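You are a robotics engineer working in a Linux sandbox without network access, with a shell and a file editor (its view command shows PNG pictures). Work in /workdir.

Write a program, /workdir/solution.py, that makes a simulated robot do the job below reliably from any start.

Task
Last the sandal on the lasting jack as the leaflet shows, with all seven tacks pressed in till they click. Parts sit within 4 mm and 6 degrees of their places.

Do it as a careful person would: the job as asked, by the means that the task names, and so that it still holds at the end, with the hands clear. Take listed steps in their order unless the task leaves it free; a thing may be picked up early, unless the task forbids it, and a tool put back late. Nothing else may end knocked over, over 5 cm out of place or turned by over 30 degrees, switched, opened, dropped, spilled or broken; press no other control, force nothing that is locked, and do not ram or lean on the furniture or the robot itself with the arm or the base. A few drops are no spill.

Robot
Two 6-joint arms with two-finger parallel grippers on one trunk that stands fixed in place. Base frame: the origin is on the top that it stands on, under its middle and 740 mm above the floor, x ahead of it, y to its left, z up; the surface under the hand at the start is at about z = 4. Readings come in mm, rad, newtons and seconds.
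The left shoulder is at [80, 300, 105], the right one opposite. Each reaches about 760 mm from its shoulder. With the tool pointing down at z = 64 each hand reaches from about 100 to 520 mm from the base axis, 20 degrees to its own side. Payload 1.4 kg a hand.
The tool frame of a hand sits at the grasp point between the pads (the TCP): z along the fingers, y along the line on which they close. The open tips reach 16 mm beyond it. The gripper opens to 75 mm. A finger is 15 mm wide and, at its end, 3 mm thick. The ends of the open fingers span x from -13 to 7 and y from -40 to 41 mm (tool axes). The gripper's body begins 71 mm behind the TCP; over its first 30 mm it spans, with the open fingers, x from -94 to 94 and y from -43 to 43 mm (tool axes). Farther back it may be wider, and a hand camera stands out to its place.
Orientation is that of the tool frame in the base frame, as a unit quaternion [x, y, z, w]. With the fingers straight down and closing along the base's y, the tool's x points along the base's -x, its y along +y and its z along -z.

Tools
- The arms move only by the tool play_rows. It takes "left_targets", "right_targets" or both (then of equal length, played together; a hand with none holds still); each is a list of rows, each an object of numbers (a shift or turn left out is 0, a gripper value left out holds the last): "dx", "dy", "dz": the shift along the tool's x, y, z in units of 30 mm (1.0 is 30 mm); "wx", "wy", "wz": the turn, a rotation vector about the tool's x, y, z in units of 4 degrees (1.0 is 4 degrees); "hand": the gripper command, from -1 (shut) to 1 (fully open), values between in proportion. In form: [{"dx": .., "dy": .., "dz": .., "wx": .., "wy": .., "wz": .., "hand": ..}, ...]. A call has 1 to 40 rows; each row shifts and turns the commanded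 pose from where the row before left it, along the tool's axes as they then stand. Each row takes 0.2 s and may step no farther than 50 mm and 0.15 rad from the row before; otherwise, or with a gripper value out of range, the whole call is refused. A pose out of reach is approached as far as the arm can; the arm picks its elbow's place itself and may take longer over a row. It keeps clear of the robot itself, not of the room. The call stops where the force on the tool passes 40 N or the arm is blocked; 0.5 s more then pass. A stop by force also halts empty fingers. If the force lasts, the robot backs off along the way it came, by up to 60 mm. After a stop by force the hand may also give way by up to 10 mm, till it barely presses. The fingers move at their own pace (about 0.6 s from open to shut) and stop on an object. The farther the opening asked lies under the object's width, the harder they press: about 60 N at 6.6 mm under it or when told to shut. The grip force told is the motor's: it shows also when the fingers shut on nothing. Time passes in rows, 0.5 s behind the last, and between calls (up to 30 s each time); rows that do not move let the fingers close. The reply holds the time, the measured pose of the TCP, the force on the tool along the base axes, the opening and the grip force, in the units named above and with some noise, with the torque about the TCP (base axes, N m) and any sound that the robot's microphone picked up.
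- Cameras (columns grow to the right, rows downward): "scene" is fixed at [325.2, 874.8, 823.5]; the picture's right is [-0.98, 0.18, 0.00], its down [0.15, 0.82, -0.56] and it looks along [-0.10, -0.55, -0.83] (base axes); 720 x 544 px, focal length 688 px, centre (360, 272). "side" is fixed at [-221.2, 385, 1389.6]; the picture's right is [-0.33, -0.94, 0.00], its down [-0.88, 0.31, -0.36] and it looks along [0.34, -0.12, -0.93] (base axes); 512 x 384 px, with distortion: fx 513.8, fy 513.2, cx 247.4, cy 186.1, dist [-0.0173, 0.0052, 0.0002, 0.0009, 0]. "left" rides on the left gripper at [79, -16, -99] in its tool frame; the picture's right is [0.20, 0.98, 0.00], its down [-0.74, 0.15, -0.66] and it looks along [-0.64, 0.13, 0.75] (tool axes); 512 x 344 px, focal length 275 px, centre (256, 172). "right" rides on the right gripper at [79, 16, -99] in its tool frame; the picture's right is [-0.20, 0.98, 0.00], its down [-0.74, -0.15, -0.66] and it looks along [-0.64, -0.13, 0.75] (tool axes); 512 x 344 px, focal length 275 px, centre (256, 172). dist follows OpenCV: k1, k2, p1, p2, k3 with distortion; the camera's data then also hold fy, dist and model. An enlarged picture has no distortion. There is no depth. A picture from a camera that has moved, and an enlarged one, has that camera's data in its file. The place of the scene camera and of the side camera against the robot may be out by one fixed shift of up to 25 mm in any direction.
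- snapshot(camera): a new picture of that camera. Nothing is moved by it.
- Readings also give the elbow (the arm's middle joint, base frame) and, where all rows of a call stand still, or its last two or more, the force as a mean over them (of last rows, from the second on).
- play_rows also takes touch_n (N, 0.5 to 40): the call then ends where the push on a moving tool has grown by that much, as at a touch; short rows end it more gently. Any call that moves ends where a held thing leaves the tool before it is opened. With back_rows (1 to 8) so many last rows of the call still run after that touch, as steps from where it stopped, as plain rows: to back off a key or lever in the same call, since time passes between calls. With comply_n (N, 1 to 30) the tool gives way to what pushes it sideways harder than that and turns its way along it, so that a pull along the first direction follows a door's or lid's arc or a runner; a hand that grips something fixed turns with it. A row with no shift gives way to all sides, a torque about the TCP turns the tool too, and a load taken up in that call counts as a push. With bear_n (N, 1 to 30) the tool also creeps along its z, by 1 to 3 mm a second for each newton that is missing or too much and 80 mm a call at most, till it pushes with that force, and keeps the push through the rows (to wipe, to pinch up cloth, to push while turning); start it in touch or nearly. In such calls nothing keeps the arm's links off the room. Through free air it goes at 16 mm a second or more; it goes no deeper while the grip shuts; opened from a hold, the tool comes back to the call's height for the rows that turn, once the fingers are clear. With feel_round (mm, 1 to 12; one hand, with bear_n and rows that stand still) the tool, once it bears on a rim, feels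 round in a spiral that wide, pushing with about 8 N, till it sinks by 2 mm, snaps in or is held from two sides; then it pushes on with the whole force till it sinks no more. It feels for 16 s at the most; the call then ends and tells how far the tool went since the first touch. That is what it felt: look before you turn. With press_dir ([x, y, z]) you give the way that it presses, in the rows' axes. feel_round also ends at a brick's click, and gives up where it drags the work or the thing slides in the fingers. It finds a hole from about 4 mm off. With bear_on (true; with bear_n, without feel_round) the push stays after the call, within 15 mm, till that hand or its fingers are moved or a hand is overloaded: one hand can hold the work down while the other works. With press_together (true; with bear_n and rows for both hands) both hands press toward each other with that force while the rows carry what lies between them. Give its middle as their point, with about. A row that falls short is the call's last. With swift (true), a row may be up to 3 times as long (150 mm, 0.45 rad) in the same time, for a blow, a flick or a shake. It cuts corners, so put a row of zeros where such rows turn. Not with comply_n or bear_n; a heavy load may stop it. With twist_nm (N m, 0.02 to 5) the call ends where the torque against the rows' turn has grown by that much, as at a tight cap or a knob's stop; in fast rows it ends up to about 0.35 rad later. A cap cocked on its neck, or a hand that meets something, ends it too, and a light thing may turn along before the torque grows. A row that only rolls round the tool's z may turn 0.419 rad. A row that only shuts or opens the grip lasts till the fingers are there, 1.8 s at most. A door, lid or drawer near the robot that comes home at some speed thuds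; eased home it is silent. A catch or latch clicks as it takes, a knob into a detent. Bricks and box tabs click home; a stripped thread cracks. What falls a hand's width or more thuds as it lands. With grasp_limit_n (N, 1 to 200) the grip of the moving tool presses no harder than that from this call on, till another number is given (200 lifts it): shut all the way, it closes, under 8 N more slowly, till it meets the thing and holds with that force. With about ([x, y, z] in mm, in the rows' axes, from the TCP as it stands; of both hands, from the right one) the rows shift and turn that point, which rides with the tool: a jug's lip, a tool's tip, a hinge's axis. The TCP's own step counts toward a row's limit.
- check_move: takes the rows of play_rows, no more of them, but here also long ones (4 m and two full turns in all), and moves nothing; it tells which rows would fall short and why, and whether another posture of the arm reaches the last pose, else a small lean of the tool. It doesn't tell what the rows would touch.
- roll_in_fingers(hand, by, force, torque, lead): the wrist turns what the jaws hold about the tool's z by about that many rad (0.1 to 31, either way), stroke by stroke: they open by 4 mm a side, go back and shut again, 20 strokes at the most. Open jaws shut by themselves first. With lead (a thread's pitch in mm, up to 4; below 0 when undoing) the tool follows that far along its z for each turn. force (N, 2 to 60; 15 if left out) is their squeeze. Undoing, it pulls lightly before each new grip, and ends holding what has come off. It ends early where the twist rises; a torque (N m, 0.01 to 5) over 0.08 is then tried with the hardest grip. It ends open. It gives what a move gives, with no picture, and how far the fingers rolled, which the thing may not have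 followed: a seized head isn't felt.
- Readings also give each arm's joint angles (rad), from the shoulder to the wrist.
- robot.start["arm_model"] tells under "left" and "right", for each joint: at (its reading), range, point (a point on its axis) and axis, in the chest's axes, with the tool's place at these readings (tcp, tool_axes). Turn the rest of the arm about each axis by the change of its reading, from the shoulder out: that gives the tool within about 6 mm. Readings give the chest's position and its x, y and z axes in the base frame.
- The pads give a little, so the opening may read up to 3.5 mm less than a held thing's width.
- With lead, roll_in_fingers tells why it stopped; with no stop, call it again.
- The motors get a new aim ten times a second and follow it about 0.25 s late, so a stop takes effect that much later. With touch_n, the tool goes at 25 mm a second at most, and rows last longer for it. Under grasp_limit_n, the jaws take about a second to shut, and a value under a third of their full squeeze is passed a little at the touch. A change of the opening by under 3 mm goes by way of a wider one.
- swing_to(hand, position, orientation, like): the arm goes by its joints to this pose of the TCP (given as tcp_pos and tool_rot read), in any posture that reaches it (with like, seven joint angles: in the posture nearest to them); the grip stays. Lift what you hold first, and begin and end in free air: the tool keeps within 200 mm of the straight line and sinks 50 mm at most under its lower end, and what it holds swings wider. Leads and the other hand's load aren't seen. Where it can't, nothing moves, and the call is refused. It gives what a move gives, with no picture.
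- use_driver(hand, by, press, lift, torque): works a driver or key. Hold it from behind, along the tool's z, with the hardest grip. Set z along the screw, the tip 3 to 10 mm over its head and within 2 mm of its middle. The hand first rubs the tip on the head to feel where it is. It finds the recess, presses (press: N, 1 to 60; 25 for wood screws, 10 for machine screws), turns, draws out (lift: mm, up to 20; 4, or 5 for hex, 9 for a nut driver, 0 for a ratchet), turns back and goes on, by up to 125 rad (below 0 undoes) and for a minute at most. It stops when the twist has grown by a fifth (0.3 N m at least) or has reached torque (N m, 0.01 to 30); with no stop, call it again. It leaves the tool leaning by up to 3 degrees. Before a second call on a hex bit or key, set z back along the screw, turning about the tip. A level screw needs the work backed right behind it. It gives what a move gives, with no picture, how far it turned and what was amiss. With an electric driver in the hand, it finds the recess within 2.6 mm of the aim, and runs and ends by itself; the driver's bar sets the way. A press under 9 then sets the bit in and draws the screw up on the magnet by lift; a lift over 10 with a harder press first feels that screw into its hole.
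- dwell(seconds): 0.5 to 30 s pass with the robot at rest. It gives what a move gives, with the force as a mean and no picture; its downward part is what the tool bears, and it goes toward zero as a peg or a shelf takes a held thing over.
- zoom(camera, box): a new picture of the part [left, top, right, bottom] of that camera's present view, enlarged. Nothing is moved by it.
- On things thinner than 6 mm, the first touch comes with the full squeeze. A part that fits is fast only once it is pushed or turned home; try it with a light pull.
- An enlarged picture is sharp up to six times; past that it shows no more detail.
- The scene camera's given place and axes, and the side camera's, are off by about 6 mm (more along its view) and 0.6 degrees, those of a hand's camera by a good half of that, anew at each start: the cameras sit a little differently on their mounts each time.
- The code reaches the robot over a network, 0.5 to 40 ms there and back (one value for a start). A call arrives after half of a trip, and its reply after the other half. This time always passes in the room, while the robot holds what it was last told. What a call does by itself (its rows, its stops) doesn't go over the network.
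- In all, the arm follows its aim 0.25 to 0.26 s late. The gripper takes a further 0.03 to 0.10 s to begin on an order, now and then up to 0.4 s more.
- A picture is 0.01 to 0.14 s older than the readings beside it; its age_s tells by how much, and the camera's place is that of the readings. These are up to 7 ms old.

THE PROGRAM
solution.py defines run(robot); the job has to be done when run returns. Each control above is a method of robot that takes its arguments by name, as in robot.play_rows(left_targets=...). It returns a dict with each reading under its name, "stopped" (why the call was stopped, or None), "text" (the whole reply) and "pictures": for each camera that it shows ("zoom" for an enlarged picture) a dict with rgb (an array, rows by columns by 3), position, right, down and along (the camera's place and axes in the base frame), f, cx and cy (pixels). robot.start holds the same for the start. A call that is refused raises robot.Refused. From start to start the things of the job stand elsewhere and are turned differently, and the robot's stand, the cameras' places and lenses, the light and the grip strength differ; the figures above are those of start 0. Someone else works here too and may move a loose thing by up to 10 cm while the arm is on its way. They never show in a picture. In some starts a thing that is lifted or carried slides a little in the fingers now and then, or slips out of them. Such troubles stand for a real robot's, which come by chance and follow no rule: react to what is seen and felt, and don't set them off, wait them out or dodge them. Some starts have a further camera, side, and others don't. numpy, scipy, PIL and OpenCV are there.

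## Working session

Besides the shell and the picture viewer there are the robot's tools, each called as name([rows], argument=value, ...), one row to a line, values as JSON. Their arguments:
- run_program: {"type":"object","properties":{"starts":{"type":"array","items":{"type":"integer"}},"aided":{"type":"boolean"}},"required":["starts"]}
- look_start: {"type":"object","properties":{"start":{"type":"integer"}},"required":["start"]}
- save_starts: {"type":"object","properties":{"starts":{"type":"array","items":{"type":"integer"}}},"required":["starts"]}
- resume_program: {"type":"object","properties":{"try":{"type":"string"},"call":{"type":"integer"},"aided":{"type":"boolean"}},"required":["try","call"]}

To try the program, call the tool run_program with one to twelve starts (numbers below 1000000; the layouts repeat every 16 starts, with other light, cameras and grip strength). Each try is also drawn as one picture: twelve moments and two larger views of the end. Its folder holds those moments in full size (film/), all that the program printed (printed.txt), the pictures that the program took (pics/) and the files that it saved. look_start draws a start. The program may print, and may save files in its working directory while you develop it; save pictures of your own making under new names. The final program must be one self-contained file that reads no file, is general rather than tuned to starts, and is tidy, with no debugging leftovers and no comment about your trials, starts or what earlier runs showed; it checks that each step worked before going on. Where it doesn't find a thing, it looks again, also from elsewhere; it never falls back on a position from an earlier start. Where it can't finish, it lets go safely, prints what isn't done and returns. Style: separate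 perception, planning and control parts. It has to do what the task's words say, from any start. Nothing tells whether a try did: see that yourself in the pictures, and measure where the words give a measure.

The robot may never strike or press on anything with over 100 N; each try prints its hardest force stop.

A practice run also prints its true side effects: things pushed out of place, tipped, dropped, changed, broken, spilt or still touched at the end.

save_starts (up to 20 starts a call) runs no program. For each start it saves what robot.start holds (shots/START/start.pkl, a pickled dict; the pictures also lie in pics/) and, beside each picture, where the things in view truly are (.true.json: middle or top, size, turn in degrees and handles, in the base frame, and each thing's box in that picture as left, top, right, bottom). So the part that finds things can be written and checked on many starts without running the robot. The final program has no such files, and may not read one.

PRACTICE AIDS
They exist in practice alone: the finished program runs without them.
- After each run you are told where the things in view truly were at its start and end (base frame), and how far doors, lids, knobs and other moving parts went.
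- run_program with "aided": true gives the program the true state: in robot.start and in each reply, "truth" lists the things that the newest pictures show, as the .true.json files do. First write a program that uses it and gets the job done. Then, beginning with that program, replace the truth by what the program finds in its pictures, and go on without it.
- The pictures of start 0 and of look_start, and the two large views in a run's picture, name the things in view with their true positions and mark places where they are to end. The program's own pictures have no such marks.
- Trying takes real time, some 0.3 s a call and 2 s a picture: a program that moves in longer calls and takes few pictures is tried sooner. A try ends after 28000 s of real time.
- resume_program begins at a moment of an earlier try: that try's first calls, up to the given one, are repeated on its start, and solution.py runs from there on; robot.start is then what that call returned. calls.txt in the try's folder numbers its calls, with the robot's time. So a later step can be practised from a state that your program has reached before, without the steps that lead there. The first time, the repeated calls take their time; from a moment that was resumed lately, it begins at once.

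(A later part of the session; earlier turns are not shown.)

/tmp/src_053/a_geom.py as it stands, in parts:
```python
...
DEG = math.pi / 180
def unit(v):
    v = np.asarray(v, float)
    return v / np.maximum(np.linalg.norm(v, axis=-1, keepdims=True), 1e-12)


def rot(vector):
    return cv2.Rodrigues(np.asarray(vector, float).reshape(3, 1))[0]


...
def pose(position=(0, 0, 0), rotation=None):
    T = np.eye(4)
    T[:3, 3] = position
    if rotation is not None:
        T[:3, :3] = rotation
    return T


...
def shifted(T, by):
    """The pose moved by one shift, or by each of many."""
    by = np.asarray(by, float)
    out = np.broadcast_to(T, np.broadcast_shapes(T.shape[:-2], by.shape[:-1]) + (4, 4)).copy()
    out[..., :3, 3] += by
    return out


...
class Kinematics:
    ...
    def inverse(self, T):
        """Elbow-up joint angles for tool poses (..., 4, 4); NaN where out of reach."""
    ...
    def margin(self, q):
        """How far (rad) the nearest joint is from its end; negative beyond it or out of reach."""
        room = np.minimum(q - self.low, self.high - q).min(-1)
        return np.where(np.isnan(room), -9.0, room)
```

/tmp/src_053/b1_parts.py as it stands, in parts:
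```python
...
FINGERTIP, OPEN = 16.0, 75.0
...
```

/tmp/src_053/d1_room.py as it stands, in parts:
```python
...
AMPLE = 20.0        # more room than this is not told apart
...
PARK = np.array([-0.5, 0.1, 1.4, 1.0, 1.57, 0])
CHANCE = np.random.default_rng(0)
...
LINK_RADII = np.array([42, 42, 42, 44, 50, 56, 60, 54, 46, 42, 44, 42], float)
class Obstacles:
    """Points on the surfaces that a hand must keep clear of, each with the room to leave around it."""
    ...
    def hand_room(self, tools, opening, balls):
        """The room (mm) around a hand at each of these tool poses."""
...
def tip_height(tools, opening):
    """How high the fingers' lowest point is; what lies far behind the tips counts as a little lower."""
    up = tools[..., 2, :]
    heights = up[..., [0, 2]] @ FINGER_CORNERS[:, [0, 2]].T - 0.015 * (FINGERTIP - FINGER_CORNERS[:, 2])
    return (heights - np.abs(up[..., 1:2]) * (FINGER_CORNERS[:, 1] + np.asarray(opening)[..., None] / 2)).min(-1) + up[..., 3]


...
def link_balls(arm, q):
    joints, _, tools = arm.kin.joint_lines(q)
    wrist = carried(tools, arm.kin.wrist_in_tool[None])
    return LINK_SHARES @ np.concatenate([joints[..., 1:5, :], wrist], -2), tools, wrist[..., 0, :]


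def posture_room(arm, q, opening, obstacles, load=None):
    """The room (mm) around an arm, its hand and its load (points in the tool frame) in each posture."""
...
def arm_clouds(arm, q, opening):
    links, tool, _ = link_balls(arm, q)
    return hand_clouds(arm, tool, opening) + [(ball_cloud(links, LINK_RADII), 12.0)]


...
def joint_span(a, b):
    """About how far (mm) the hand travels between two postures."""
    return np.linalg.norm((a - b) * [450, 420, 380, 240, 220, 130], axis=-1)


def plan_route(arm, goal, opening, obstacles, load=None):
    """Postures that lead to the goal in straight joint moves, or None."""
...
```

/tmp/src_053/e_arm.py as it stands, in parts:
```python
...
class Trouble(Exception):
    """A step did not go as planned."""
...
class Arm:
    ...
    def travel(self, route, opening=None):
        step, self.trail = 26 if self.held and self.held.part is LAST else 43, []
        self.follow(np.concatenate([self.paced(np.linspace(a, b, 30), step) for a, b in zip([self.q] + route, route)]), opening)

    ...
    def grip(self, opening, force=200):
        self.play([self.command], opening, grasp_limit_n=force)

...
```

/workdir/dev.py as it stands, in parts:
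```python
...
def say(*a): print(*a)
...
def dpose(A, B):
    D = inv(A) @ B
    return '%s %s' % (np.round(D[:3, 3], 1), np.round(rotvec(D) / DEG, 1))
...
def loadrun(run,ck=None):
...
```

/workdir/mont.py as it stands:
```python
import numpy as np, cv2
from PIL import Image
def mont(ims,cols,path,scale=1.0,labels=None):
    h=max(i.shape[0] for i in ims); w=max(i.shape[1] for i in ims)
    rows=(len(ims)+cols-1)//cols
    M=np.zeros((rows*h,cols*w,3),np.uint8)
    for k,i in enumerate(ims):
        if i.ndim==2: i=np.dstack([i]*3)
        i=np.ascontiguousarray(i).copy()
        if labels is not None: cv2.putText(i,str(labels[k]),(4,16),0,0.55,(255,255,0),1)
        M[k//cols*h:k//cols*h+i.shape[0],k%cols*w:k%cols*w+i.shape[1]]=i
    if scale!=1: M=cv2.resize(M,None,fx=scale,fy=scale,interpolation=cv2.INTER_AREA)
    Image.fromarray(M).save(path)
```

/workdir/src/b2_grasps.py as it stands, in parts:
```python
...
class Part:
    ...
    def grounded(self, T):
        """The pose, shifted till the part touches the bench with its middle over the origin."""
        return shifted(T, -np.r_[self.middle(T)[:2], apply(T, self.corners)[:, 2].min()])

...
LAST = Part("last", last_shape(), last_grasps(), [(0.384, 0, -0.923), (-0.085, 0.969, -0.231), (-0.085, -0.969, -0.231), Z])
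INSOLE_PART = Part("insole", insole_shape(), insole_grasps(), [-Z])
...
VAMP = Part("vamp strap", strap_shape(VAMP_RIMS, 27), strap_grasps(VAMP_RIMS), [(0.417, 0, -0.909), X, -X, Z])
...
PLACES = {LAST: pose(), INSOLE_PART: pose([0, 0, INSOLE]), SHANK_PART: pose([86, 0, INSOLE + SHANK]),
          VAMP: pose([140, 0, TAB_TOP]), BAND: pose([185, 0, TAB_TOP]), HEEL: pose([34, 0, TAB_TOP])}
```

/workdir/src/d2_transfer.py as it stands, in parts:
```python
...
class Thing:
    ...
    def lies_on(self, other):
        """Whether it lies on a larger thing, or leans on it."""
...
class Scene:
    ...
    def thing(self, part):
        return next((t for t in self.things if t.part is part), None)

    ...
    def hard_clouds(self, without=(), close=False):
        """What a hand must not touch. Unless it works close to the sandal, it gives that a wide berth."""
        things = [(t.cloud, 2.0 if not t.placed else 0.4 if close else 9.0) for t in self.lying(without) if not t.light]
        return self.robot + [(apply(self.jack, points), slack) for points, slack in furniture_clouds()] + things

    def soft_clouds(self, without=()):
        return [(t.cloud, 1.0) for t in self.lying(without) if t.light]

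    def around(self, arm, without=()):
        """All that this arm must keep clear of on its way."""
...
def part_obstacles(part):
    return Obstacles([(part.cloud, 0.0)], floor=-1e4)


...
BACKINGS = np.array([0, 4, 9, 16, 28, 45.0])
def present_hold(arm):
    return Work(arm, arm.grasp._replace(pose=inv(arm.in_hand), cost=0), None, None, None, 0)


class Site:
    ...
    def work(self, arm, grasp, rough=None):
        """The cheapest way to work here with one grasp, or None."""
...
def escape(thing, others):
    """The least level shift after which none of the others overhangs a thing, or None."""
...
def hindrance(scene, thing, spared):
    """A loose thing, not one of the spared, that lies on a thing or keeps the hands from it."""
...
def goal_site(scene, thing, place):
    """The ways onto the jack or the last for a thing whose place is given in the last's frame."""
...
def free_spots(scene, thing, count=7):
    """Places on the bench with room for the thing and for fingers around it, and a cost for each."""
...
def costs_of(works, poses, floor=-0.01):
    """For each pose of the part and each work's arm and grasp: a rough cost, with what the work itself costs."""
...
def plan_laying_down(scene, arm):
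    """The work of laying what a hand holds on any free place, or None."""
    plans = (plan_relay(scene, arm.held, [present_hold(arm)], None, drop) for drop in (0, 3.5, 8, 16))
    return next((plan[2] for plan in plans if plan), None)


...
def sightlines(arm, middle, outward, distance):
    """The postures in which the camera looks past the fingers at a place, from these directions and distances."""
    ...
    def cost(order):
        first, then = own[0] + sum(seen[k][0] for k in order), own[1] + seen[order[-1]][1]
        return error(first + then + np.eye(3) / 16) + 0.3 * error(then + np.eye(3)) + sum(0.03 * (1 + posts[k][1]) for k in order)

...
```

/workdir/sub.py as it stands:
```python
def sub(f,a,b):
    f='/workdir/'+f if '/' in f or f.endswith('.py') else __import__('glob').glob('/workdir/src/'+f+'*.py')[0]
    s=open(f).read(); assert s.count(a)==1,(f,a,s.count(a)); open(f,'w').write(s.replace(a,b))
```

```bash
cd /workdir && python - <<'E'
from sub import sub
sub('d1_','''def plan_route(arm, goal, opening, obstacles, load=None):
    """Postures that lead to the goal in straight joint moves, or None."""
    start = arm.q

    def room(q):
        return posture_room(arm, q, opening, obstacles, load)

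    ends = room(np.array([start, goal]))

    def clear(q):
        need = np.minimum(ends[0] + 0.08 * joint_span(q, start), ends[1] + 0.08 * joint_span(q, goal))
''','''def plan_route(arm, goal, opening, obstacles, load=None, tight=False):
    """Postures that lead to the goal in straight joint moves, or None. A tight route has little room near its ends."""
    start = arm.q

    def room(q):
        return posture_room(arm, q, opening, obstacles, load)

    ends, gain = np.minimum(room(np.array([start, goal])), 3 if tight else AMPLE), 0.03 if tight else 0.08

    def clear(q):
        need = np.minimum(ends[0] + gain * joint_span(q, start), ends[1] + gain * joint_span(q, goal))
''')
sub('d1_','''        fresh = np.r_[fresh, between + [0, -0.2, -0.1, 0, 0, 0]]
''','''        near_ends = nodes[np.arange(count * tight) % 2] + CHANCE.normal(0, spread / 3, (count * tight, 6))
        fresh = np.r_[fresh, between + [0, -0.2, -0.1, 0, 0, 0], near_ends]
''')
sub('f_','''        around = self.scene.around(arm)
        if route := free and plan_route(arm, q, max(arm.opening, opening or 0), around, load):
            arm.travel(route, opening)
        elif route := free and opening and plan_route(arm, q, arm.opening, around, load):
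            arm.travel(route)
            arm.grip(opening)
''','''        if route := free and plan_route(arm, q, max(arm.opening, opening or 0), self.scene.around(arm), load):
            arm.travel(route, opening)
        elif route := free and plan_route(arm, q, arm.opening, self.scene.around(arm, close=True), load, tight=True):
            say("  TIGHT ROUTE", len(route))  #D
            arm.travel(route, slowly=True)
            if opening is not None:
                arm.grip(opening)
''')
sub('e_','''    def travel(self, route, opening=None):
        step, self.trail = 26 if self.held and self.held.part is LAST else 43, []
''','''    def travel(self, route, opening=None, slowly=False):
        step, self.trail = 14 if slowly else 26 if self.held and self.held.part is LAST else 43, []
''')
sub('d2_','''    def around(self, arm, without=()):''','''    def around(self, arm, close=False):''')
sub('d2_','''        if other.held and other.held not in without:''','''        if other.held:''')
sub('d2_','''        return Obstacles(clouds + self.hard_clouds(without) + self.soft_clouds(without))''','''        return Obstacles(clouds + self.hard_clouds(close=close) + self.soft_clouds())''')
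sub('d2_','''        if cost > 4 and not hinders:
''','''        if cost > 4 and not hinders and escape(other, [thing]) is not None:
''')
sub('d2_','''    say("  watch", len(posts), round(cost(best), 2),''','''    say("  watch", len(posts), best and round(cost(best), 2),''')
E
grep -n "\.around(" src/*.py t_*.py devscene.py| cut -c1-160; python - <<'E'
from dev import *
job,V=loadrun('054_start87','0189')
s=job.scene
a=job.arms[1]
for _ in range(3):
    t0=time.time(); r=plan_route(a,PARK,a.opening,s.around(a,True),None,True); print(r and np.array(r),time.time()-t0)
last=s.thing(LAST)
job,V=loadrun('054_start87','0111'); s=job.scene
print(escape(s.thing(INSOLE_PART),[s.thing(LAST)]), hindrance(s,s.thing(LAST),[]))
job,V=loadrun('054_start81','0247'); s=job.scene
a=job.arms[1]; t=a.held
print(a.in_hand.round(2), a.grasp.width, a.grasp.approach, a.grasp.touching, t.pose.round(2), a.q)
print(free_spots(s,t))
h=present_hold(a)
for rest in VAMP.rests+[VAMP.grounded(t.pose)]:
    poses=np.array([pose(spot, rot(Z * yaw * DEG)) @ rest for spot,c in free_spots(s,t) for yaw in range(0,360,20)])
    T=rest@h.grasp.pose
    print(T[:3,2].round(2), tip_height(T,10), [np.isfinite(costs_of([h],poses,-0.01-d)).sum() for d in (0,3.5,8,16)])
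E
```

```text
src/f_look.py:37:        if route := free and plan_route(arm, q, max(arm.opening, opening or 0), self.scene.around(arm), load):
src/f_look.py:39:        elif route := free and plan_route(arm, q, arm.opening, self.scene.around(arm, close=True), load, tight=True):
None 3.036363363265991
None 2.2016265392303467
None 2.1561877727508545
[-12.99   7.5    0.  ] <dev.Thing object at 0x7f07ad05a5f0>
[[  0.72  -0.13   0.69  13.47]
 [ -0.01  -0.98  -0.18 -42.72]
 [  0.7    0.12  -0.71   6.25]
 [  0.     0.     0.     1.  ]] 3.0375501395689426 [0.99 0.   0.15] False [[   0.1     0.99   -0.01  279.13]
 [  -0.91    0.09   -0.41 -294.03]
 [  -0.41    0.05    0.91   89.14]
 [   0.      0.      0.      1.  ]] [ 0.67 -0.26  2.34  1.13  1.96 -0.87]
[(array([119.95, -83.07,   0.  ]), np.float64(0.4209177979365697)), (array([373.56,  82.49,   0.  ]), np.float64(0.45872666359026665)), (array([120.65, -11.08,   0.  ]), np.float64(0.7513527176875457)), (array([445.44,  69.8 ,   0.  ]), np.float64(1.0726040535266468)), (array([ 431.48, -134.08,    0.  ]), np.float64(1.058364023723399)), (array([ 299.71, -108.81,    0.  ]), np.float64(1.2230114551873121)), (array([ 442.78, -206.19,    0.  ]), np.float64(0.7675756061804462))]
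[ 0.34  0.12 -0.93] 20.254827011034422 [np.int64(50), np.int64(50), np.int64(50), np.int64(50)]
[-0.71  0.12 -0.7 ] 10.736306398650349 [np.int64(55), np.int64(55), np.int64(55), np.int64(55)]
[0.71 0.12 0.7 ] -123.44410863577728 [np.int64(0), np.int64(0), np.int64(0), np.int64(0)]
[-0.7   0.12  0.71] -53.835719195929016 [np.int64(0), np.int64(0), np.int64(0), np.int64(0)]
[ 0.2  -0.33 -0.92] 18.736534276602416 [np.int64(49), np.int64(49), np.int64(49), np.int64(49)]
```

```bash
cd /workdir && python - <<'E'
from dev import *
job,V=loadrun('054_start81','0247'); s=job.scene
a=job.arms[1]; t=a.held
h=present_hold(a)
for g in (a.grasp,h.grasp):
  for d in (g.approach,g.pose[:3,2]):
    for spare in (24,12,7,4):
        tools=shifted(g.pose,-BACKINGS[:,None]*d)
        print(d.round(2),spare,part_obstacles(VAMP).hand_room(tools,g.width+spare,a.balls))
print(dpose(a.grasp.pose,h.grasp.pose))
job,V=loadrun('054_start87','0189')
s=job.scene
a=job.arms[1]; ob=s.around(a,True); T=a.pose
for by in (0,10,25,40,60,90,120,200):
    q=a.kin.inverse(shifted(T,Z*by)); print(by,q,a.margin(q),posture_room(a,q[None],a.opening,ob))
print(posture_room(a,np.linspace(a.kin.inverse(shifted(T,Z*200)),PARK,20),a.opening,ob))
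print(posture_room(a,np.linspace(a.q,a.kin.inverse(shifted(T,Z*60)),8),a.opening,ob))
E
```

```text
[0.99 0.   0.15] 24 [ 1.    4.1   7.56 11.24 13.17 20.  ]
[0.99 0.   0.15] 12 [ 1.75  4.65  6.    6.04 11.93 20.  ]
[0.99 0.   0.15] 7 [ 1.95  3.28  3.5   3.81 11.93 20.  ]
[0.99 0.   0.15] 4 [ 0.96  2.    2.04  3.68 11.93 20.  ]
[ 0.69  0.17 -0.7 ] 24 [ 1.    1.26  1.37  1.93  7.49 20.  ]
[ 0.69  0.17 -0.7 ] 12 [ 1.75  1.81  1.9   2.32  6.11 20.  ]
[ 0.69  0.17 -0.7 ] 7 [ 1.95  2.01  2.31  2.49  6.07 20.  ]
[ 0.69  0.17 -0.7 ] 4 [ 0.96  1.02  1.1   1.2   6.07 20.  ]
[0.99 0.   0.15] 24 [-0.34  2.56  6.41 10.02 12.   20.  ]
[0.99 0.   0.15] 12 [ 0.24  3.33  4.74  6.2  10.27 20.  ]
[0.99 0.   0.15] 7 [ 0.65  2.2   3.11  3.84 10.27 20.  ]
[0.99 0.   0.15] 4 [ 0.68  1.47  2.3   2.7  10.27 20.  ]
[ 0.7   0.12 -0.71] 24 [-0.34 -0.27 -0.04  0.15  6.14 20.  ]
[ 0.7   0.12 -0.71] 12 [ 0.24  0.54  0.62  0.8   5.59 20.  ]
[ 0.7   0.12 -0.71] 7 [ 0.65  0.76  0.84  1.15  4.61 20.  ]
[ 0.7   0.12 -0.71] 4 [ 0.68  0.98  1.06  1.24  4.61 20.  ]
[ 1.4 -0.2  1.5] [-2.7  0.6  0.4]
0 [ 1.63  0.15  2.91 -1.44  2.93 -1.51] 0.047715414838444214 [6.88]
10 [ 1.63  0.08  2.9  -1.35  2.93 -1.51] 0.04813969101622062 [9.02]
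25 [ 1.63 -0.03  2.88 -1.22  2.93 -1.51] 0.04877568809566446 [7.87]
40 [ 1.63 -0.13  2.85 -1.1   2.93 -1.51] 0.04941118457536975 [6.57]
60 [ 1.63 -0.23  2.81 -0.96  2.93 -1.51] 0.05025773455668947 [9.15]
90 [ 1.63 -0.36  2.74 -0.76  2.92 -1.51] 0.05152589113576456 [9.23]
120 [ 1.63 -0.44  2.65 -0.58  2.92 -1.51] 0.05279204590572606 [9.31]
200 [ 1.63 -0.52  2.36 -0.22  2.92 -1.51] 0.05615867460486701 [9.52]
[ 9.52 14.87 20.   20.   20.   20.   20.   20.   20.   20.   20.   20.   20.   20.   20.   20.   20.   20.   20.   20.  ]
[6.92 9.02 9.04 8.13 6.66 6.68 6.65 9.15]
```

```bash
cd /workdir && python - <<'E'
from sub import sub
sub('d1_','''def plan_route(arm, goal, opening, obstacles, load=None, tight=False):
    """Postures that lead to the goal in straight joint moves, or None. A tight route has little room near its ends."""
''','''def plan_route(arm, goal, opening, obstacles, load=None, tight=0):
    """Postures that lead to the goal in straight joint moves, or None. The tighter (0 to 2), the less room it needs near its ends."""
''')
sub('d1_','''3 if tight else AMPLE), 0.03 if tight else 0.08
''','''3 if tight else AMPLE), (0.08, 0.03, 0.008)[tight]
''')
sub('f_','''        if route := free and plan_route(arm, q, max(arm.opening, opening or 0), self.scene.around(arm), load):
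            arm.travel(route, opening)
        elif route := free and plan_route(arm, q, arm.opening, self.scene.around(arm, close=True), load, tight=True):
            say("  TIGHT ROUTE", len(route))  #D
            arm.travel(route, slowly=True)
            if opening is not None:
                arm.grip(opening)
        else:
            arm.barred += [q] * (q is not PARK)
            raise Trouble(f"the {arm.name} arm finds no free route")
''','''        if route := free and plan_route(arm, q, max(arm.opening, opening or 0), self.scene.around(arm), load):
            return arm.travel(route, opening)
        for tight in (1, 2) if free else ():
            if route := plan_route(arm, q, arm.opening, self.scene.around(arm, close=True), load, tight):
                say("  TIGHT ROUTE", tight, len(route))  #D
                arm.travel(route, slowly=True)
                return None if opening is None else arm.grip(opening)
        arm.barred += [q] * (q is not PARK)
        raise Trouble(f"the {arm.name} arm finds no free route")
''')
sub('b2_','''"pose width approach touching cost")''','''"pose width approach touching cost made", defaults=[False])''')
sub('d2_','''arm.grasp._replace(pose=inv(arm.in_hand), cost=0)''','''arm.grasp._replace(pose=inv(arm.in_hand), cost=0, made=True)''')
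sub('d2_','''self.hard) if own > 0.8 else [-1]''','''self.hard) if own > 0.8 or grasp.made else [-1]''')
E
python - <<'E'
from dev import *
job,V=loadrun('054_start87','0189')
s=job.scene
a=job.arms[1]
for _ in range(3):
    t0=time.time(); r=plan_route(a,PARK,a.opening,s.around(a,True),None,2); print(r and np.array(r),time.time()-t0)
job,V=loadrun('054_start87','0111'); s=job.scene
print(hindrance(s,s.thing(LAST),[]).part.name, s.thing(LAST).lies_on(s.thing(INSOLE_PART)), LAST.radius, INSOLE_PART.radius)
job,V=loadrun('054_start81','0247'); s=job.scene
a=job.arms[1]; t=a.held
print(plan_laying_down(s,a).way[-1][:3,3]); g=goal_site(s,t,PLACES[VAMP]); print(g.work(a,present_hold(a).grasp) is not None)
E
./seg 054_start86 280 345 | grep -v "found\|blind\|audit\|inspected\|File\|\^\^\|^ *[a-z]" | cut -c1-190; ls runs/054_start86/ck | head -20
```

```text
[[ 1.67 -0.15  2.74 -1.25  2.92 -1.57]
 [-0.5   0.1   1.4   1.    1.57  0.  ]] 1.4939167499542236
None 2.450798273086548
None 2.578967332839966
insole False 118.45875073205863 114.17587310811335
[131.17 -83.07  44.  ]
False
 281| refit vamp strap 0.91 0.99 [0 -1 0.1] [0.2 1 0.1] [0.1 0.3 0.1]
 283| refit vamp strap 0.91 1.98 [0.7 0.4 -0.2] [-0.6 -0.3 -0.5] [0.1 -0.1 -0.1]
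 287| shut vamp strap 22.9 21.7 for 24 [-1.3 0.8 -0.7] [-0 -0.5 0]
 289| in hand vamp strap 0.83 0.73 [0.1 -0.6 0.9] [-0.1 0.2 1]
 289| LAY vamp strap [494.86 277.64 44]
 296| refit vamp strap 0.91 1 [0.3 -0.1 0.2] [-0.5 0.3 0.1] [-0.4 -0.2 -0.3]
 296| PICK vamp strap left width 24 open 48 cost 0.00+0.40 [0.29 -0.7 -0.65]
 298| refit vamp strap 0.92 0.93 [0 0.6 0.8] [-0.4 -0.8 0.7] [0.5 -0.2 0.1]
 300| refit vamp strap 0.9 1.82 [-0.2 -1.3 -0.5] [0.4 1.3 -0.4] [0 0 -0.2]
 303| shut vamp strap 23.1 23.1 for 24 [-0 0.3 1.3] [-0 1 -0.7]
 305| in hand vamp strap 0.95 0.52 [0.8 0 -0.7] [-3 2.9 0.2]
 305| way [[250, 0, 14.7], [236, -0, 14.7], [222, 0, 13.4], [211, -0, 12.3], [204, -0, 12.2], [196, -0, 12.2]]
 307| TROUBLE BUG Traceback (most recent call last):
 308| in hand vamp strap 0.91 0.52 [-0.2 -0.3 0.9] [-0.2 -0 0]
 313| STEP vamp strap None 1
 313| verdict [568 138.6]
 313| way [[250, 0, 14.7], [236, 0, 14.7], [222, -0, 13.4], [211, 0, 12.3], [204, 0, 12.2], [196, 0, 12.2]]
 315| TROUBLE BUG Traceback (most recent call last):
 316| in hand vamp strap 0.91 0.53 [0.1 0 -0.1] [0.1 0.1 -0]
 316| LAY vamp strap [494.86 277.64 44]
 324| refit vamp strap 0.97 0.89 [-0.6 -2.3 0.1] [0.4 2.3 0.4] [-0 -0.2 -0.6]
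 328| STEP vamp strap None 2
 328| verdict [428.2 49.2]
 328| PICK vamp strap left width 24 open 48 cost 0.00+0.40 [0.29 -0.71 -0.65]
 330| refit vamp strap 0.92 0.93 [0.4 -0.5 0.9] [-0.8 0.4 0.7] [0.2 -0.2 0.1]
 332| refit vamp strap 0.93 1.89 [-0.2 0 -0.9] [0.6 -0 -0.7] [0 0.1 -0.1]
 335| shut vamp strap 23.6 21.3 for 24 [-0.8 2.1 1.6] [-0.8 -0.2 -0.4]
 337| in hand vamp strap 0.93 0.63 [0.9 0.9 -0.3] [-2.9 3.7 0.2]
 337| way [[250, 0, 14.7], [236, 0, 14.7], [222, -0, 13.4], [211, -0, 12.3], [204, 0, 12.2], [196, 0, 12.2]]
 339| TROUBLE BUG Traceback (most recent call last):
 340| in hand vamp strap 0.89 0.62 [-0.4 -0.3 1.1] [0.2 -0.2 0]
 340| LAY vamp strap [494.86 277.64 44]
0046.pkl
0071.pkl
0099.pkl
0136.pkl
0145.pkl
0183.pkl
0193.pkl
0220.pkl
0232.pkl
0251.pkl
0261.pkl
0278.pkl
0305.pkl
0307.pkl
0313.pkl
0315.pkl
0337.pkl
0339.pkl
0360.pkl
0362.pkl
```

```bash
cd /workdir && python - <<'E'
from sub import sub
sub('d1_','''    for count, spread in ((30, 0.25), (60, 0.5), (120, 0.8)):
''','''    closed = []
    for count, spread in ((30, 0.25), (60, 0.5), (120, 0.8)):
''')
sub('d1_','''        for _ in range(2 * count):
            before =''','''        for _ in range((2 + 2 * tight) * count):
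            for i, j in closed:
                costs[i, j] = costs[j, i] = 0
            before =''')
sub('d1_','''            costs[blocked], costs[blocked[::-1]] = 0, 0
''','''            closed.append(blocked)
''')
sub('d2_','''        if cost > 4 and not hinders and escape(other, [thing]) is not None:
''','''        if cost > 4 and not hinders and other.part is not INSOLE_PART:
''')
E
python - <<'E'
from dev import *
job,V=loadrun('054_start87','0189')
s=job.scene
a=job.arms[1]
for k in (1,2,2,2):
    t0=time.time(); r=plan_route(a,PARK,a.opening,s.around(a,True),None,k); print(k,r and np.array(r),time.time()-t0)
job,V=loadrun('054_start86','0307'); s=job.scene
w=job.arms[0]; a=job.arms[1]; t=w.held
print(w.q,w.pose[:3,3],w.pose[:3,2],a.q,a.parked)
middle=t.middle; postures=w.q[None]
count=6000
outward = unit(np.c_[CHANCE.normal(size=(count, 2)), 0.1 + np.abs(CHANCE.normal(size=count))])
distance = CHANCE.uniform(230, 430, count)
q = sightlines(a, middle, outward, distance)
good = np.flatnonzero(a.margin(q) > 0.12); print(len(good))
rays = middle + outward[good, None] * distance[good, None, None] * np.linspace(0.1, 1, 16)[:, None]
apart = np.linalg.norm(rays[:, :, None] - link_balls(w, postures[0])[0], axis=3) - LINK_RADII
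good = good[apart.min((1, 2), initial=AMPLE) > 15]; print(len(good))
for extra in (20,10,0):
    busy = [(points, slack + extra) for posture in postures for points, slack in arm_clouds(w, posture, w.opening)]
    ob=Obstacles(s.hard_clouds() + s.soft_clouds() + busy)
    r=posture_room(a,q[good],OPEN,ob); print(extra,(r>14).sum(),np.sort(r)[::-1][:8])
print(link_balls(w,w.q)[0].round())
E
grep -h "watch" runs/05[34]_*/log.txt | awk '{for(i=1;i<=NF;i++) if($i=="watch") print $(i+1)}' | sort -n | uniq -c | head -12
```

```text
1 None 7.494600534439087
2 [[ 1.68 -0.03  2.83 -1.48  2.82 -1.58]
 [-0.07 -0.09  1.78  0.27  1.79 -0.5 ]
 [-0.5   0.1   1.4   1.    1.57  0.  ]] 3.0618250370025635
2 None 13.374037742614746
2 [[ 1.64 -0.06  2.75 -1.42  2.76 -1.74]
 [-0.5   0.1   1.4   1.    1.57  0.  ]] 1.9787189960479736
[ 1.38  0.73  1.06  1.13  2.39 -1.81] [ 297.12 -157.31  161.44] [ 0.76 -0.02 -0.65] [-0.5   0.1   1.4   0.99  1.57 -0.  ] True
68
47
20 0 [-14.89 -15.18 -16.85 -17.94 -21.46 -23.27 -29.23 -29.28]
10 0 [ -4.89  -5.18  -6.85  -7.94 -11.46 -13.27 -19.23 -19.28]
0 0 [ 5.11  4.82  3.15  2.06 -1.46 -3.27 -9.23 -9.28]
[[  66.  254.  135.]
 [  71.  228.  164.]
 [  75.  202.  194.]
 [  79.  176.  223.]
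 [  85.  141.  263.]
 [  91.  107.  302.]
 [ 100.   57.  303.]
 [ 110.    8.  305.]
 [ 119.  -42.  306.]
 [ 129.  -91.  307.]
 [ 138. -141.  309.]
 [ 151. -205.  248.]]
      2 1
      1 2
      1 5
      2 6
      4 7
      4 8
      7 9
     18 10
     23 11
     29 12
     35 13
     35 14
```

```bash
cd /workdir && python - <<'E'
from dev import *
job,V=loadrun('054_start87','0189')
s=job.scene
a=job.arms[1]; ob=s.around(a,True); T=a.pose
for by in (25,60,120,200):
    g=a.kin.inverse(shifted(T,Z*by)); q=np.linspace(a.q,g,14); print(by,posture_room(a,q,a.opening,ob), joint_span(q,a.q)[-1].round(), joint_span(g,PARK).round())
    print('   ',posture_room(a,np.linspace(g,PARK,60),a.opening,ob)[:16])
print(joint_span(a.q,PARK))
E
```

```text
25 [6.92 7.83 8.81 9.01 9.01 9.02 9.02 9.03 9.04 9.04 9.05 9.05 8.85 7.87] 93.0 1286.0
    [  7.87   3.66  -1.28  -2.25  -3.01  -3.69  -5.23  -6.89  -8.68 -10.73 -12.83 -16.37 -23.05 -22.29 -20.93 -18.16]
60 [6.92 8.6  9.02 9.03 9.04 9.05 8.12 6.65 6.58 6.65 6.77 6.76 8.06 9.15] 202.0 1256.0
    [ 9.15 10.87 12.6  13.66 13.52 13.   11.23  9.24  7.11  4.37  3.23  3.04  4.45  5.97  7.41  8.7 ]
120 [6.92 8.77 9.04 8.14 6.43 5.88 5.16 5.02 5.51 6.59 8.22 9.26 9.28 9.31] 336.0 1211.0
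    [ 9.31 11.02 12.75 14.5  16.26 18.03 19.81 20.   20.   20.   20.   20.   20.   20.   20.   20.  ]
200 [  6.92   7.71   3.01  -2.41  -6.59  -9.46 -11.   -11.48 -10.69  -8.54  -4.77   0.74   8.13   9.52] 456.0 1153.0
    [ 9.52 11.22 12.94 14.69 16.44 18.2  19.98 20.   20.   20.   20.   20.   20.   20.   20.   20.  ]
1311.9270526611595
```

```bash
cd /workdir && python - <<'E'
from sub import sub
sub('d1_','''    for count, spread in ((30, 0.25), (60, 0.5), (120, 0.8)):
''','''    for count, spread in ((0, 0), (12, 0.25), (40, 0.4)) if tight else ((30, 0.25), (60, 0.5), (120, 0.8)):
''')
sub('d1_','''        for _ in range((2 + 2 * tight) * count):''','''        for _ in range(2 * count + 70 * tight):''')
E
python - <<'E'
from dev import *
job,V=loadrun('054_start87','0189')
s=job.scene
a=job.arms[1]
for k in (1,2,2,2):
    t0=time.time(); r=plan_route(a,PARK,a.opening,s.around(a,True),None,k); print(k,r and np.array(r),time.time()-t0)
E
for r in 108 86 88 89 91 95; do echo == $r; grep -h "TROUBLE\|TEXT\|ASIDE\|HAND\|RAKE\|LOST\|STEP.* [1-9]$" runs/054_start$r/log.txt | grep -v "heard: snap" | cut -c1-120 | sed 's/ *cpu *[0-9]*|/|/'; done
```

```text
1 None 3.038942337036133
2 [[ 1.63 -0.44  2.65 -0.58  2.92 -1.51]
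 [-0.5   0.1   1.4   1.    1.57  0.  ]] 0.12969326972961426
2 [[ 1.63 -0.44  2.65 -0.58  2.92 -1.51]
 [-0.5   0.1   1.4   1.    1.57  0.  ]] 0.1537027359008789
2 [[ 1.63 -0.44  2.65 -0.58  2.92 -1.51]
 [-0.5   0.1   1.4   1.    1.57  0.  ]] 0.15948247909545898
== 108
  56  171s| SET ASIDE tack
  74  208s| SET ASIDE tack
 102  284s| HAND OVER last [407.32  61.62 283.92]
 232  461s| HAND OVER vamp strap [329.01 -45.68 306.85]
 261  506s| STEP vamp strap None 1
 425  715s| STEP toe band None 1
 645 1038s| TROUBLE the tack is not where it was
 649 1046s| STEP heel piece (34, 16) 1
 720 1147s| STEP heel piece (34, 16) 2
 789 1270s| TROUBLE the place for the tack is not where it was
 795 1283s| STEP heel piece (210, 0) 1
== 86
  46  135s| SET ASIDE vamp strap
  46  135s| SET ASIDE toe band
  71  186s| TROUBLE the vamp strap is not where it was
  99  242s| SET ASIDE shank
 117  302s| SET ASIDE tack
 183  397s| STEP last None 1
 307  580s| TROUBLE BUG Traceback (most recent call last):
 313  594s| STEP vamp strap None 1
 315  605s| TROUBLE BUG Traceback (most recent call last):
 328  627s| STEP vamp strap None 2
 339  649s| TROUBLE BUG Traceback (most recent call last):
 352  672s| STEP vamp strap None 3
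 362  692s| TROUBLE BUG Traceback (most recent call last):
 375  715s| STEP vamp strap None 4
 386  737s| TROUBLE BUG Traceback (most recent call last):
 399  761s| STEP vamp strap None 5
 411  784s| TROUBLE BUG Traceback (most recent call last):
 424  808s| STEP vamp strap None 6
 434  828s| TROUBLE BUG Traceback (most recent call last):
 447  852s| STEP vamp strap None 7
 457  873s| TROUBLE BUG Traceback (most recent call last):
 470  897s| STEP vamp strap None 8
 483  920s| TROUBLE BUG Traceback (most recent call last):
 496  943s| STEP vamp strap None 9
 668 1144s| STEP vamp strap (140, 27) 1
 717 1219s| STEP toe band None 1
 779 1289s| TROUBLE the tack is not where it was
 783 1295s| STEP toe band (185, -24) 1
 800 1342s| STEP toe band (185, -24) 1
 835 1386s| STEP toe band (185, -24) 2
1068 1716s| STEP heel piece (34, 16) 1
== 88
  46  115s| SET ASIDE vamp strap
  67  164s| SET ASIDE tack
  88  206s| SET ASIDE tack
 141  307s| SET ASIDE shank
 232  440s| HAND OVER vamp strap [284.91 -28.22 262.25]
 262  486s| STEP vamp strap None 1
 423  686s| STEP toe band None 1
 513  828s| STEP toe band (185, 24) 1
 545  892s| TROUBLE the heel piece is not where it was
 550  906s| STEP heel piece None 1
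 569  950s| STEP heel piece None 1
== 89
 178  456s| TROUBLE the left arm finds no free route
 184  473s| STEP insole None 1
 286  651s| HAND OVER vamp strap [293.94  58.58 276.82]
 321  700s| STEP vamp strap None 1
 418  844s| STEP vamp strap (140, 27) 1
 451  892s| STEP toe band None 1
 700 1230s| STEP heel piece (34, 16) 1
 767 1338s| STEP heel piece (210, 0) 1
== 91
  48  122s| SET ASIDE vamp strap
  67  167s| SET ASIDE tack
  87  212s| SET ASIDE tack
 238  446s| HAND OVER vamp strap [322.26  46.25 304.21]
 273  492s| STEP vamp strap None 1
 309  549s| TROUBLE the tack is not where it was
 313  554s| STEP vamp strap (140, -27) 1
 335  613s| STEP vamp strap (140, -27) 1
 470  780s| STEP toe band None 1
 607  973s| TROUBLE the left arm may not go so near the robot
 614  981s| STEP heel piece None 1
 705 1096s| STEP heel piece (34, -16) 1
== 95
  46  122s| SET ASIDE tack
  52  152s| TROUBLE the tack is not where it was
  77  202s| SET ASIDE tack
  95  245s| TROUBLE the tack is lost
 123  304s| SET ASIDE tack
 129  319s| TROUBLE the tack is not where it was
 129  319s| SET ASIDE tack
 157  360s| HAND OVER last [428.46  81.36 368.92]
 203  420s| SET ASIDE shank
 332  599s| STEP vamp strap None 1
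 438  732s| STEP vamp strap (140, 27) 1
 480  799s| STEP toe band None 1
 578  951s| TROUBLE the right arm finds no free route
 582  955s| STEP heel piece None 1
 589  964s| TROUBLE the left arm may not go so near the robot
 596  971s| STEP heel piece None 2
 610  984s| TROUBLE the left arm may not go so near the robot
 625 1003s| STEP heel piece None 3
```

```bash
cd /workdir && ./seg 054_start86 496 530 | grep -v "found\|blind\|audit\|inspected" | cut -c1-150 | head -14; echo; ./seg 054_start108 770 797 | grep -v "found\|blind" | cut -c1-170; echo;  ./seg 054_start95 77 96 | grep -v "found\|blind\|THING" | cut -c1-170; echo; ./seg 054_start89 160 186 | grep -v "found\|blind\|THING\|audit\|inspected" | cut -c1-170; echo; ./seg 054_start95 572 640 | grep -v "found\|blind\|THING\|audit\|inspected" | cut -c1-150
```

```text
 496| STEP vamp strap None 9
 496| verdict [427.2 52.7]
 496| PICK vamp strap left width 24 open 48 cost 0.00+0.40 [0.29 -0.71 -0.64]
 498| refit vamp strap 0.9 0.94 [0.2 0 0.2] [-0.4 -0.1 0.1] [0 -0.3 0]
 500| refit vamp strap 0.92 1.82 [-0 0.1 -0.2] [0.2 -0 -0.2] [-0.1 0.1 -0]
 503| shut vamp strap 23.3 21.7 for 24 [-0.4 2 2.2] [-0.6 0.3 -0.5]
 505| in hand vamp strap 0.94 0.58 [1.1 0.9 0.5] [-2.2 5 -0]
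 505| way [[250, 0, 14.7], [236, 0, 14.7], [222, 0, 13.4], [211, -0, 12.3], [204, 0, 12.2], [196, 0, 12.2]]
 507| watch 1 1.4 [[0.2, -0.1, 1]] own 1.04
 510| measured 2 0.96 0.17 | 0.95 0.78 w0.95 base [0.3 -0.1 1.1] [-1 -0.6 0.1] held [0.5 -0.2 -0.8] [-0.1 0.1 -0.4] [0.5, 0.9, -0.1]
 519| measured 4 0.95 0.38 | 0.94 1.64 w0.92 base [-1.1 0.7 -0.3] [-0.9 -0.2 -0.1] held [-0.3 0.1 0.1] [0.2 0.8 0.3] [1.2, 1.7, 0.6]
 519| lined up [[1, -0.6, -1.4], [0.8, -0.6, -0]]
 523| measured 4 0.95 0.37 | 0.93 1.66 w0.91 base [-0.1 0.1 0.5] [-0.5 -0 -0] held [0.1 -0 -0.1] [0 0.1 0] [1.3, 1.8, 1.4]
 523| lined up [[0.1, 0.3, -0.4], [0, 0.3, 0.3]]

 776| refit tack 0.82 1 [-3.1 -1.9 -0.7] [-0.7 3.7 0.1] [-0.2 -0.9 -0.2]
 777| PICK tack right width 11.9 open 35.9 cost 0.21+0.90 [-0.18 0.31 -0.93]
 779| refit tack 0.87 1 [-0.6 1.4 -1.5] [-1.6 -0.2 -1.5] [0.2 0.4 0.1]
 781| refit tack 0.86 2 [0.6 -0 -0.1] [-0.1 -0.5 0.3] [0.1 -0.2 1]
 783| shut tack 10.4 59.5 for 11.9 [0.7 1.6 0.4] [-0.3 0.4 0.1]
 785| in hand tack 0.89 0.73 [-0.5 0.2 0.1] [-0 -0 0]
 786| watch 15 0.63 [[-0.9, -0.5, 0.1]] own 1.08
 789| measured 2 0.45 0.38 | 0.80 1.52 w0.71 base [0.5 0.7 -0.1] [-2.5 -1.3 -0.8] held [-2.9 -0.6 4.2] [-2 1 -0.5] [4.3, -2.3, -0.8]
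 789| measured 2 0.45 0.38 | 0.77 1.57 w0.67 base [0.4 1.2 0] [-2.5 -1.3 -0.7] held [-3.1 -0.5 4.4] [-2.6 1.2 -0.2] [4.4, -2, -0.8]
 789| measured 2 0.41 0.38 | 0.82 1.51 w0.78 base [0.2 0.7 -0.9] [-1.8 -0.4 -0.9] held [-2.3 -0.5 3.4] [-2 -0.2 -0.8] [4.9, -1.3, -0.2]
 789| measured 2 0.48 0.38 | 0.81 1.52 w0.74 base [0.5 0.7 -1.3] [-2.1 -0.4 -0.6] held [-2.4 -0.5 3.4] [-1.5 0.9 -0.6] [3.7, -1.7, -0.6]
 789| TROUBLE the place for the tack is not where it was
 790| in hand tack 0.86 0.72 [-1.9 0.2 0.4] [-0 -0 0]
 795| audit 0.77 [-1.1 -0.2 0.6] [1.3 1.1 -0.7] [-0.7 -0.5 2.4] [-0 0.7 0.3]
 795| inspected 0.77 1.70 | 0.87 1.99 w0.81 [86.3 0.4 4] [-3 0.7 0.4]
 795| audit shank 0.61 (0.85, 0.43)
 795| STEP heel piece (210, 0) 1
 795| tack costs []
 797| watch 15 0.67 [[-1, -0.2, 0.2]] own 1.1

 77| STEP last None 0
 77| SET ASIDE tack
 77| PICK tack left width 11.9 open 35.9 cost 0.19+0.22 [0.38 -0.56 -0.74]
 79| refit tack 0.87 1 [1.9 1.2 1.3] [1.3 -2.2 0] [0.4 -0.5 0.2]
 81| refit tack 0.82 2 [-0.8 0.1 -0.4] [-0.4 0.7 -0.5] [-0 -0 0.3]
 83| shut tack 10.5 52.8 for 11.9 [1.5 -0.4 0.6] [-0.2 0.1 -0.1]
 85| in hand tack 0.78 0.63 [0.9 0 -0] [-0 -0 -0]
 85| LAY tack [151 15.58 11.07]
 95| examined tack [151 16 12] [150 23 5] 0.6 0.53
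 95| TROUBLE the tack is lost
 95| STEP last None 0

 168| examined shank [36 -28 38] [38 -30 41] 0.24 0.29
 168| STEP insole None 0
 168| PICK insole right width 53.3 open 75 cost 0.00+0.29 [0.05 0.51 -0.86]
 170| refit insole 0.92 0.07 [0 0.2 -2.8] [-0.2 0.7 -3.6] [-0.9 -0.4 -0.4]
 172| refit insole 0.87 0.25 [0 -0.2 -0.2] [0.2 -0.3 -0.2] [-0.8 -0 0.2]
 175| shut insole 53.3 22.8 for 53.3 [-0.2 0.1 1.1] [-0 -0.6 -0.2]
 177| in hand insole 0.85 0.18 [0.4 0.6 0.7] [-2.1 0 -0.2]
 178| watch 5 0.95 [[-0.3, -1, 0.1], [-0.3, -0.4, 0.9]] own 1.5
 178| TROUBLE the left arm finds no free route
 179| in hand insole 0.91 0.18 [-0.3 0.1 -0] [-0.4 -0.1 0.1]
 184| STEP insole None 1
 186| watch 6 0.95 [[-0.7, -0.3, 0.7], [0.1, -0.8, 0.5]] own 1.5

 575| verdict [-0.5 -0.7 -0.1] True
 575| STEP heel piece None 0
 575| verdict [270.8 58.7]
 578| may reach right [151 274 37] True
 578| PICK heel piece right width 21.5 open 33.5 cost 2.29+2.06 [0.27 0.7 -0.66]
 578| TROUBLE the right arm finds no free route
 582| STEP heel piece None 1
 582| verdict [271.4 55.6]
 585| may reach left [154 281 38] True
 585| PICK heel piece left width 21.4 open 33.4 cost 3.18+1.59 [-0 0.02 -1]
 588| refit heel piece 0.76 0.97 [-3.3 -0.6 -1.9] [1.5 -2.8 -1.7] [-0.3 -1.1 -0.5]
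 589| TROUBLE the left arm may not go so near the robot
 596| STEP heel piece None 2
 596| verdict [272.6 57.7]
 598| may reach left [149 276 38] False
 600| may reach left [140 302 32] True
 600| PICK heel piece left width 57.4 open 64.4 cost 5.44+2.14 [-0.2 -0.46 -0.86]
 603| refit heel piece 0.96 1 [-0.5 -0.7 2.4] [0.9 -0.3 2.4] [0.6 -0.1 0.2]
 606| refit heel piece 0.95 2 [-0 -0 0.1] [0.1 -0.1 0] [0.4 0.2 0.1]
 609| shut heel piece 56.4 26 for 57.4 [-0.2 -0.1 0.7] [-0.1 -0.1 -0.3]
 610| TROUBLE the left arm may not go so near the robot
 613| in hand heel piece 0.93 0.96 [0.1 0.1 -0.5] [-0.8 -0.2 -0]
 613| LAY heel piece [118.6 76.94 28.7]
 621| refit heel piece 0.96 1 [-1.7 -1.1 1.5] [1.7 -0.9 1.6] [-0.3 -0.5 -0.2]
 625| STEP heel piece None 3
 625| verdict [158.3 55.3]
 625| PICK heel piece left width 58.5 open 75 cost 0.00+0.09 [-0.14 -0.23 -0.96]
 627| refit heel piece 0.92 1 [3 -0.8 0.2] [-0.8 2.9 0.2] [0.6 0.1 0.3]
 630| refit heel piece 0.92 2 [-0.8 0.1 -0.4] [0.3 -0.8 -0.4] [0 0.1 -0]
 633| shut heel piece 58 25.7 for 58.5 [1.4 -0.2 1.3] [0.1 0.3 -0.5]
 636| in hand heel piece 0.85 1 [0.4 0.1 -0.3] [0.1 0 -0.2]
 636| way [[2, -0, 13.2], [16, -0, 9.2], [28, -0, 7.2], [34, -0, 4.2]]
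 637| watch 11 0.42 [[0.7, -0.6, 0.4]] own 0.81
 640| measured 2 0.68 0.80 | 0.92 1.67 w0.91 base [1 0.1 -1.5] [-1.1 -0.9 0.3] held [0.2 0 -0.3] [-0.2 0.2 -0.6] [3.3, 0.4, 0.9]
```

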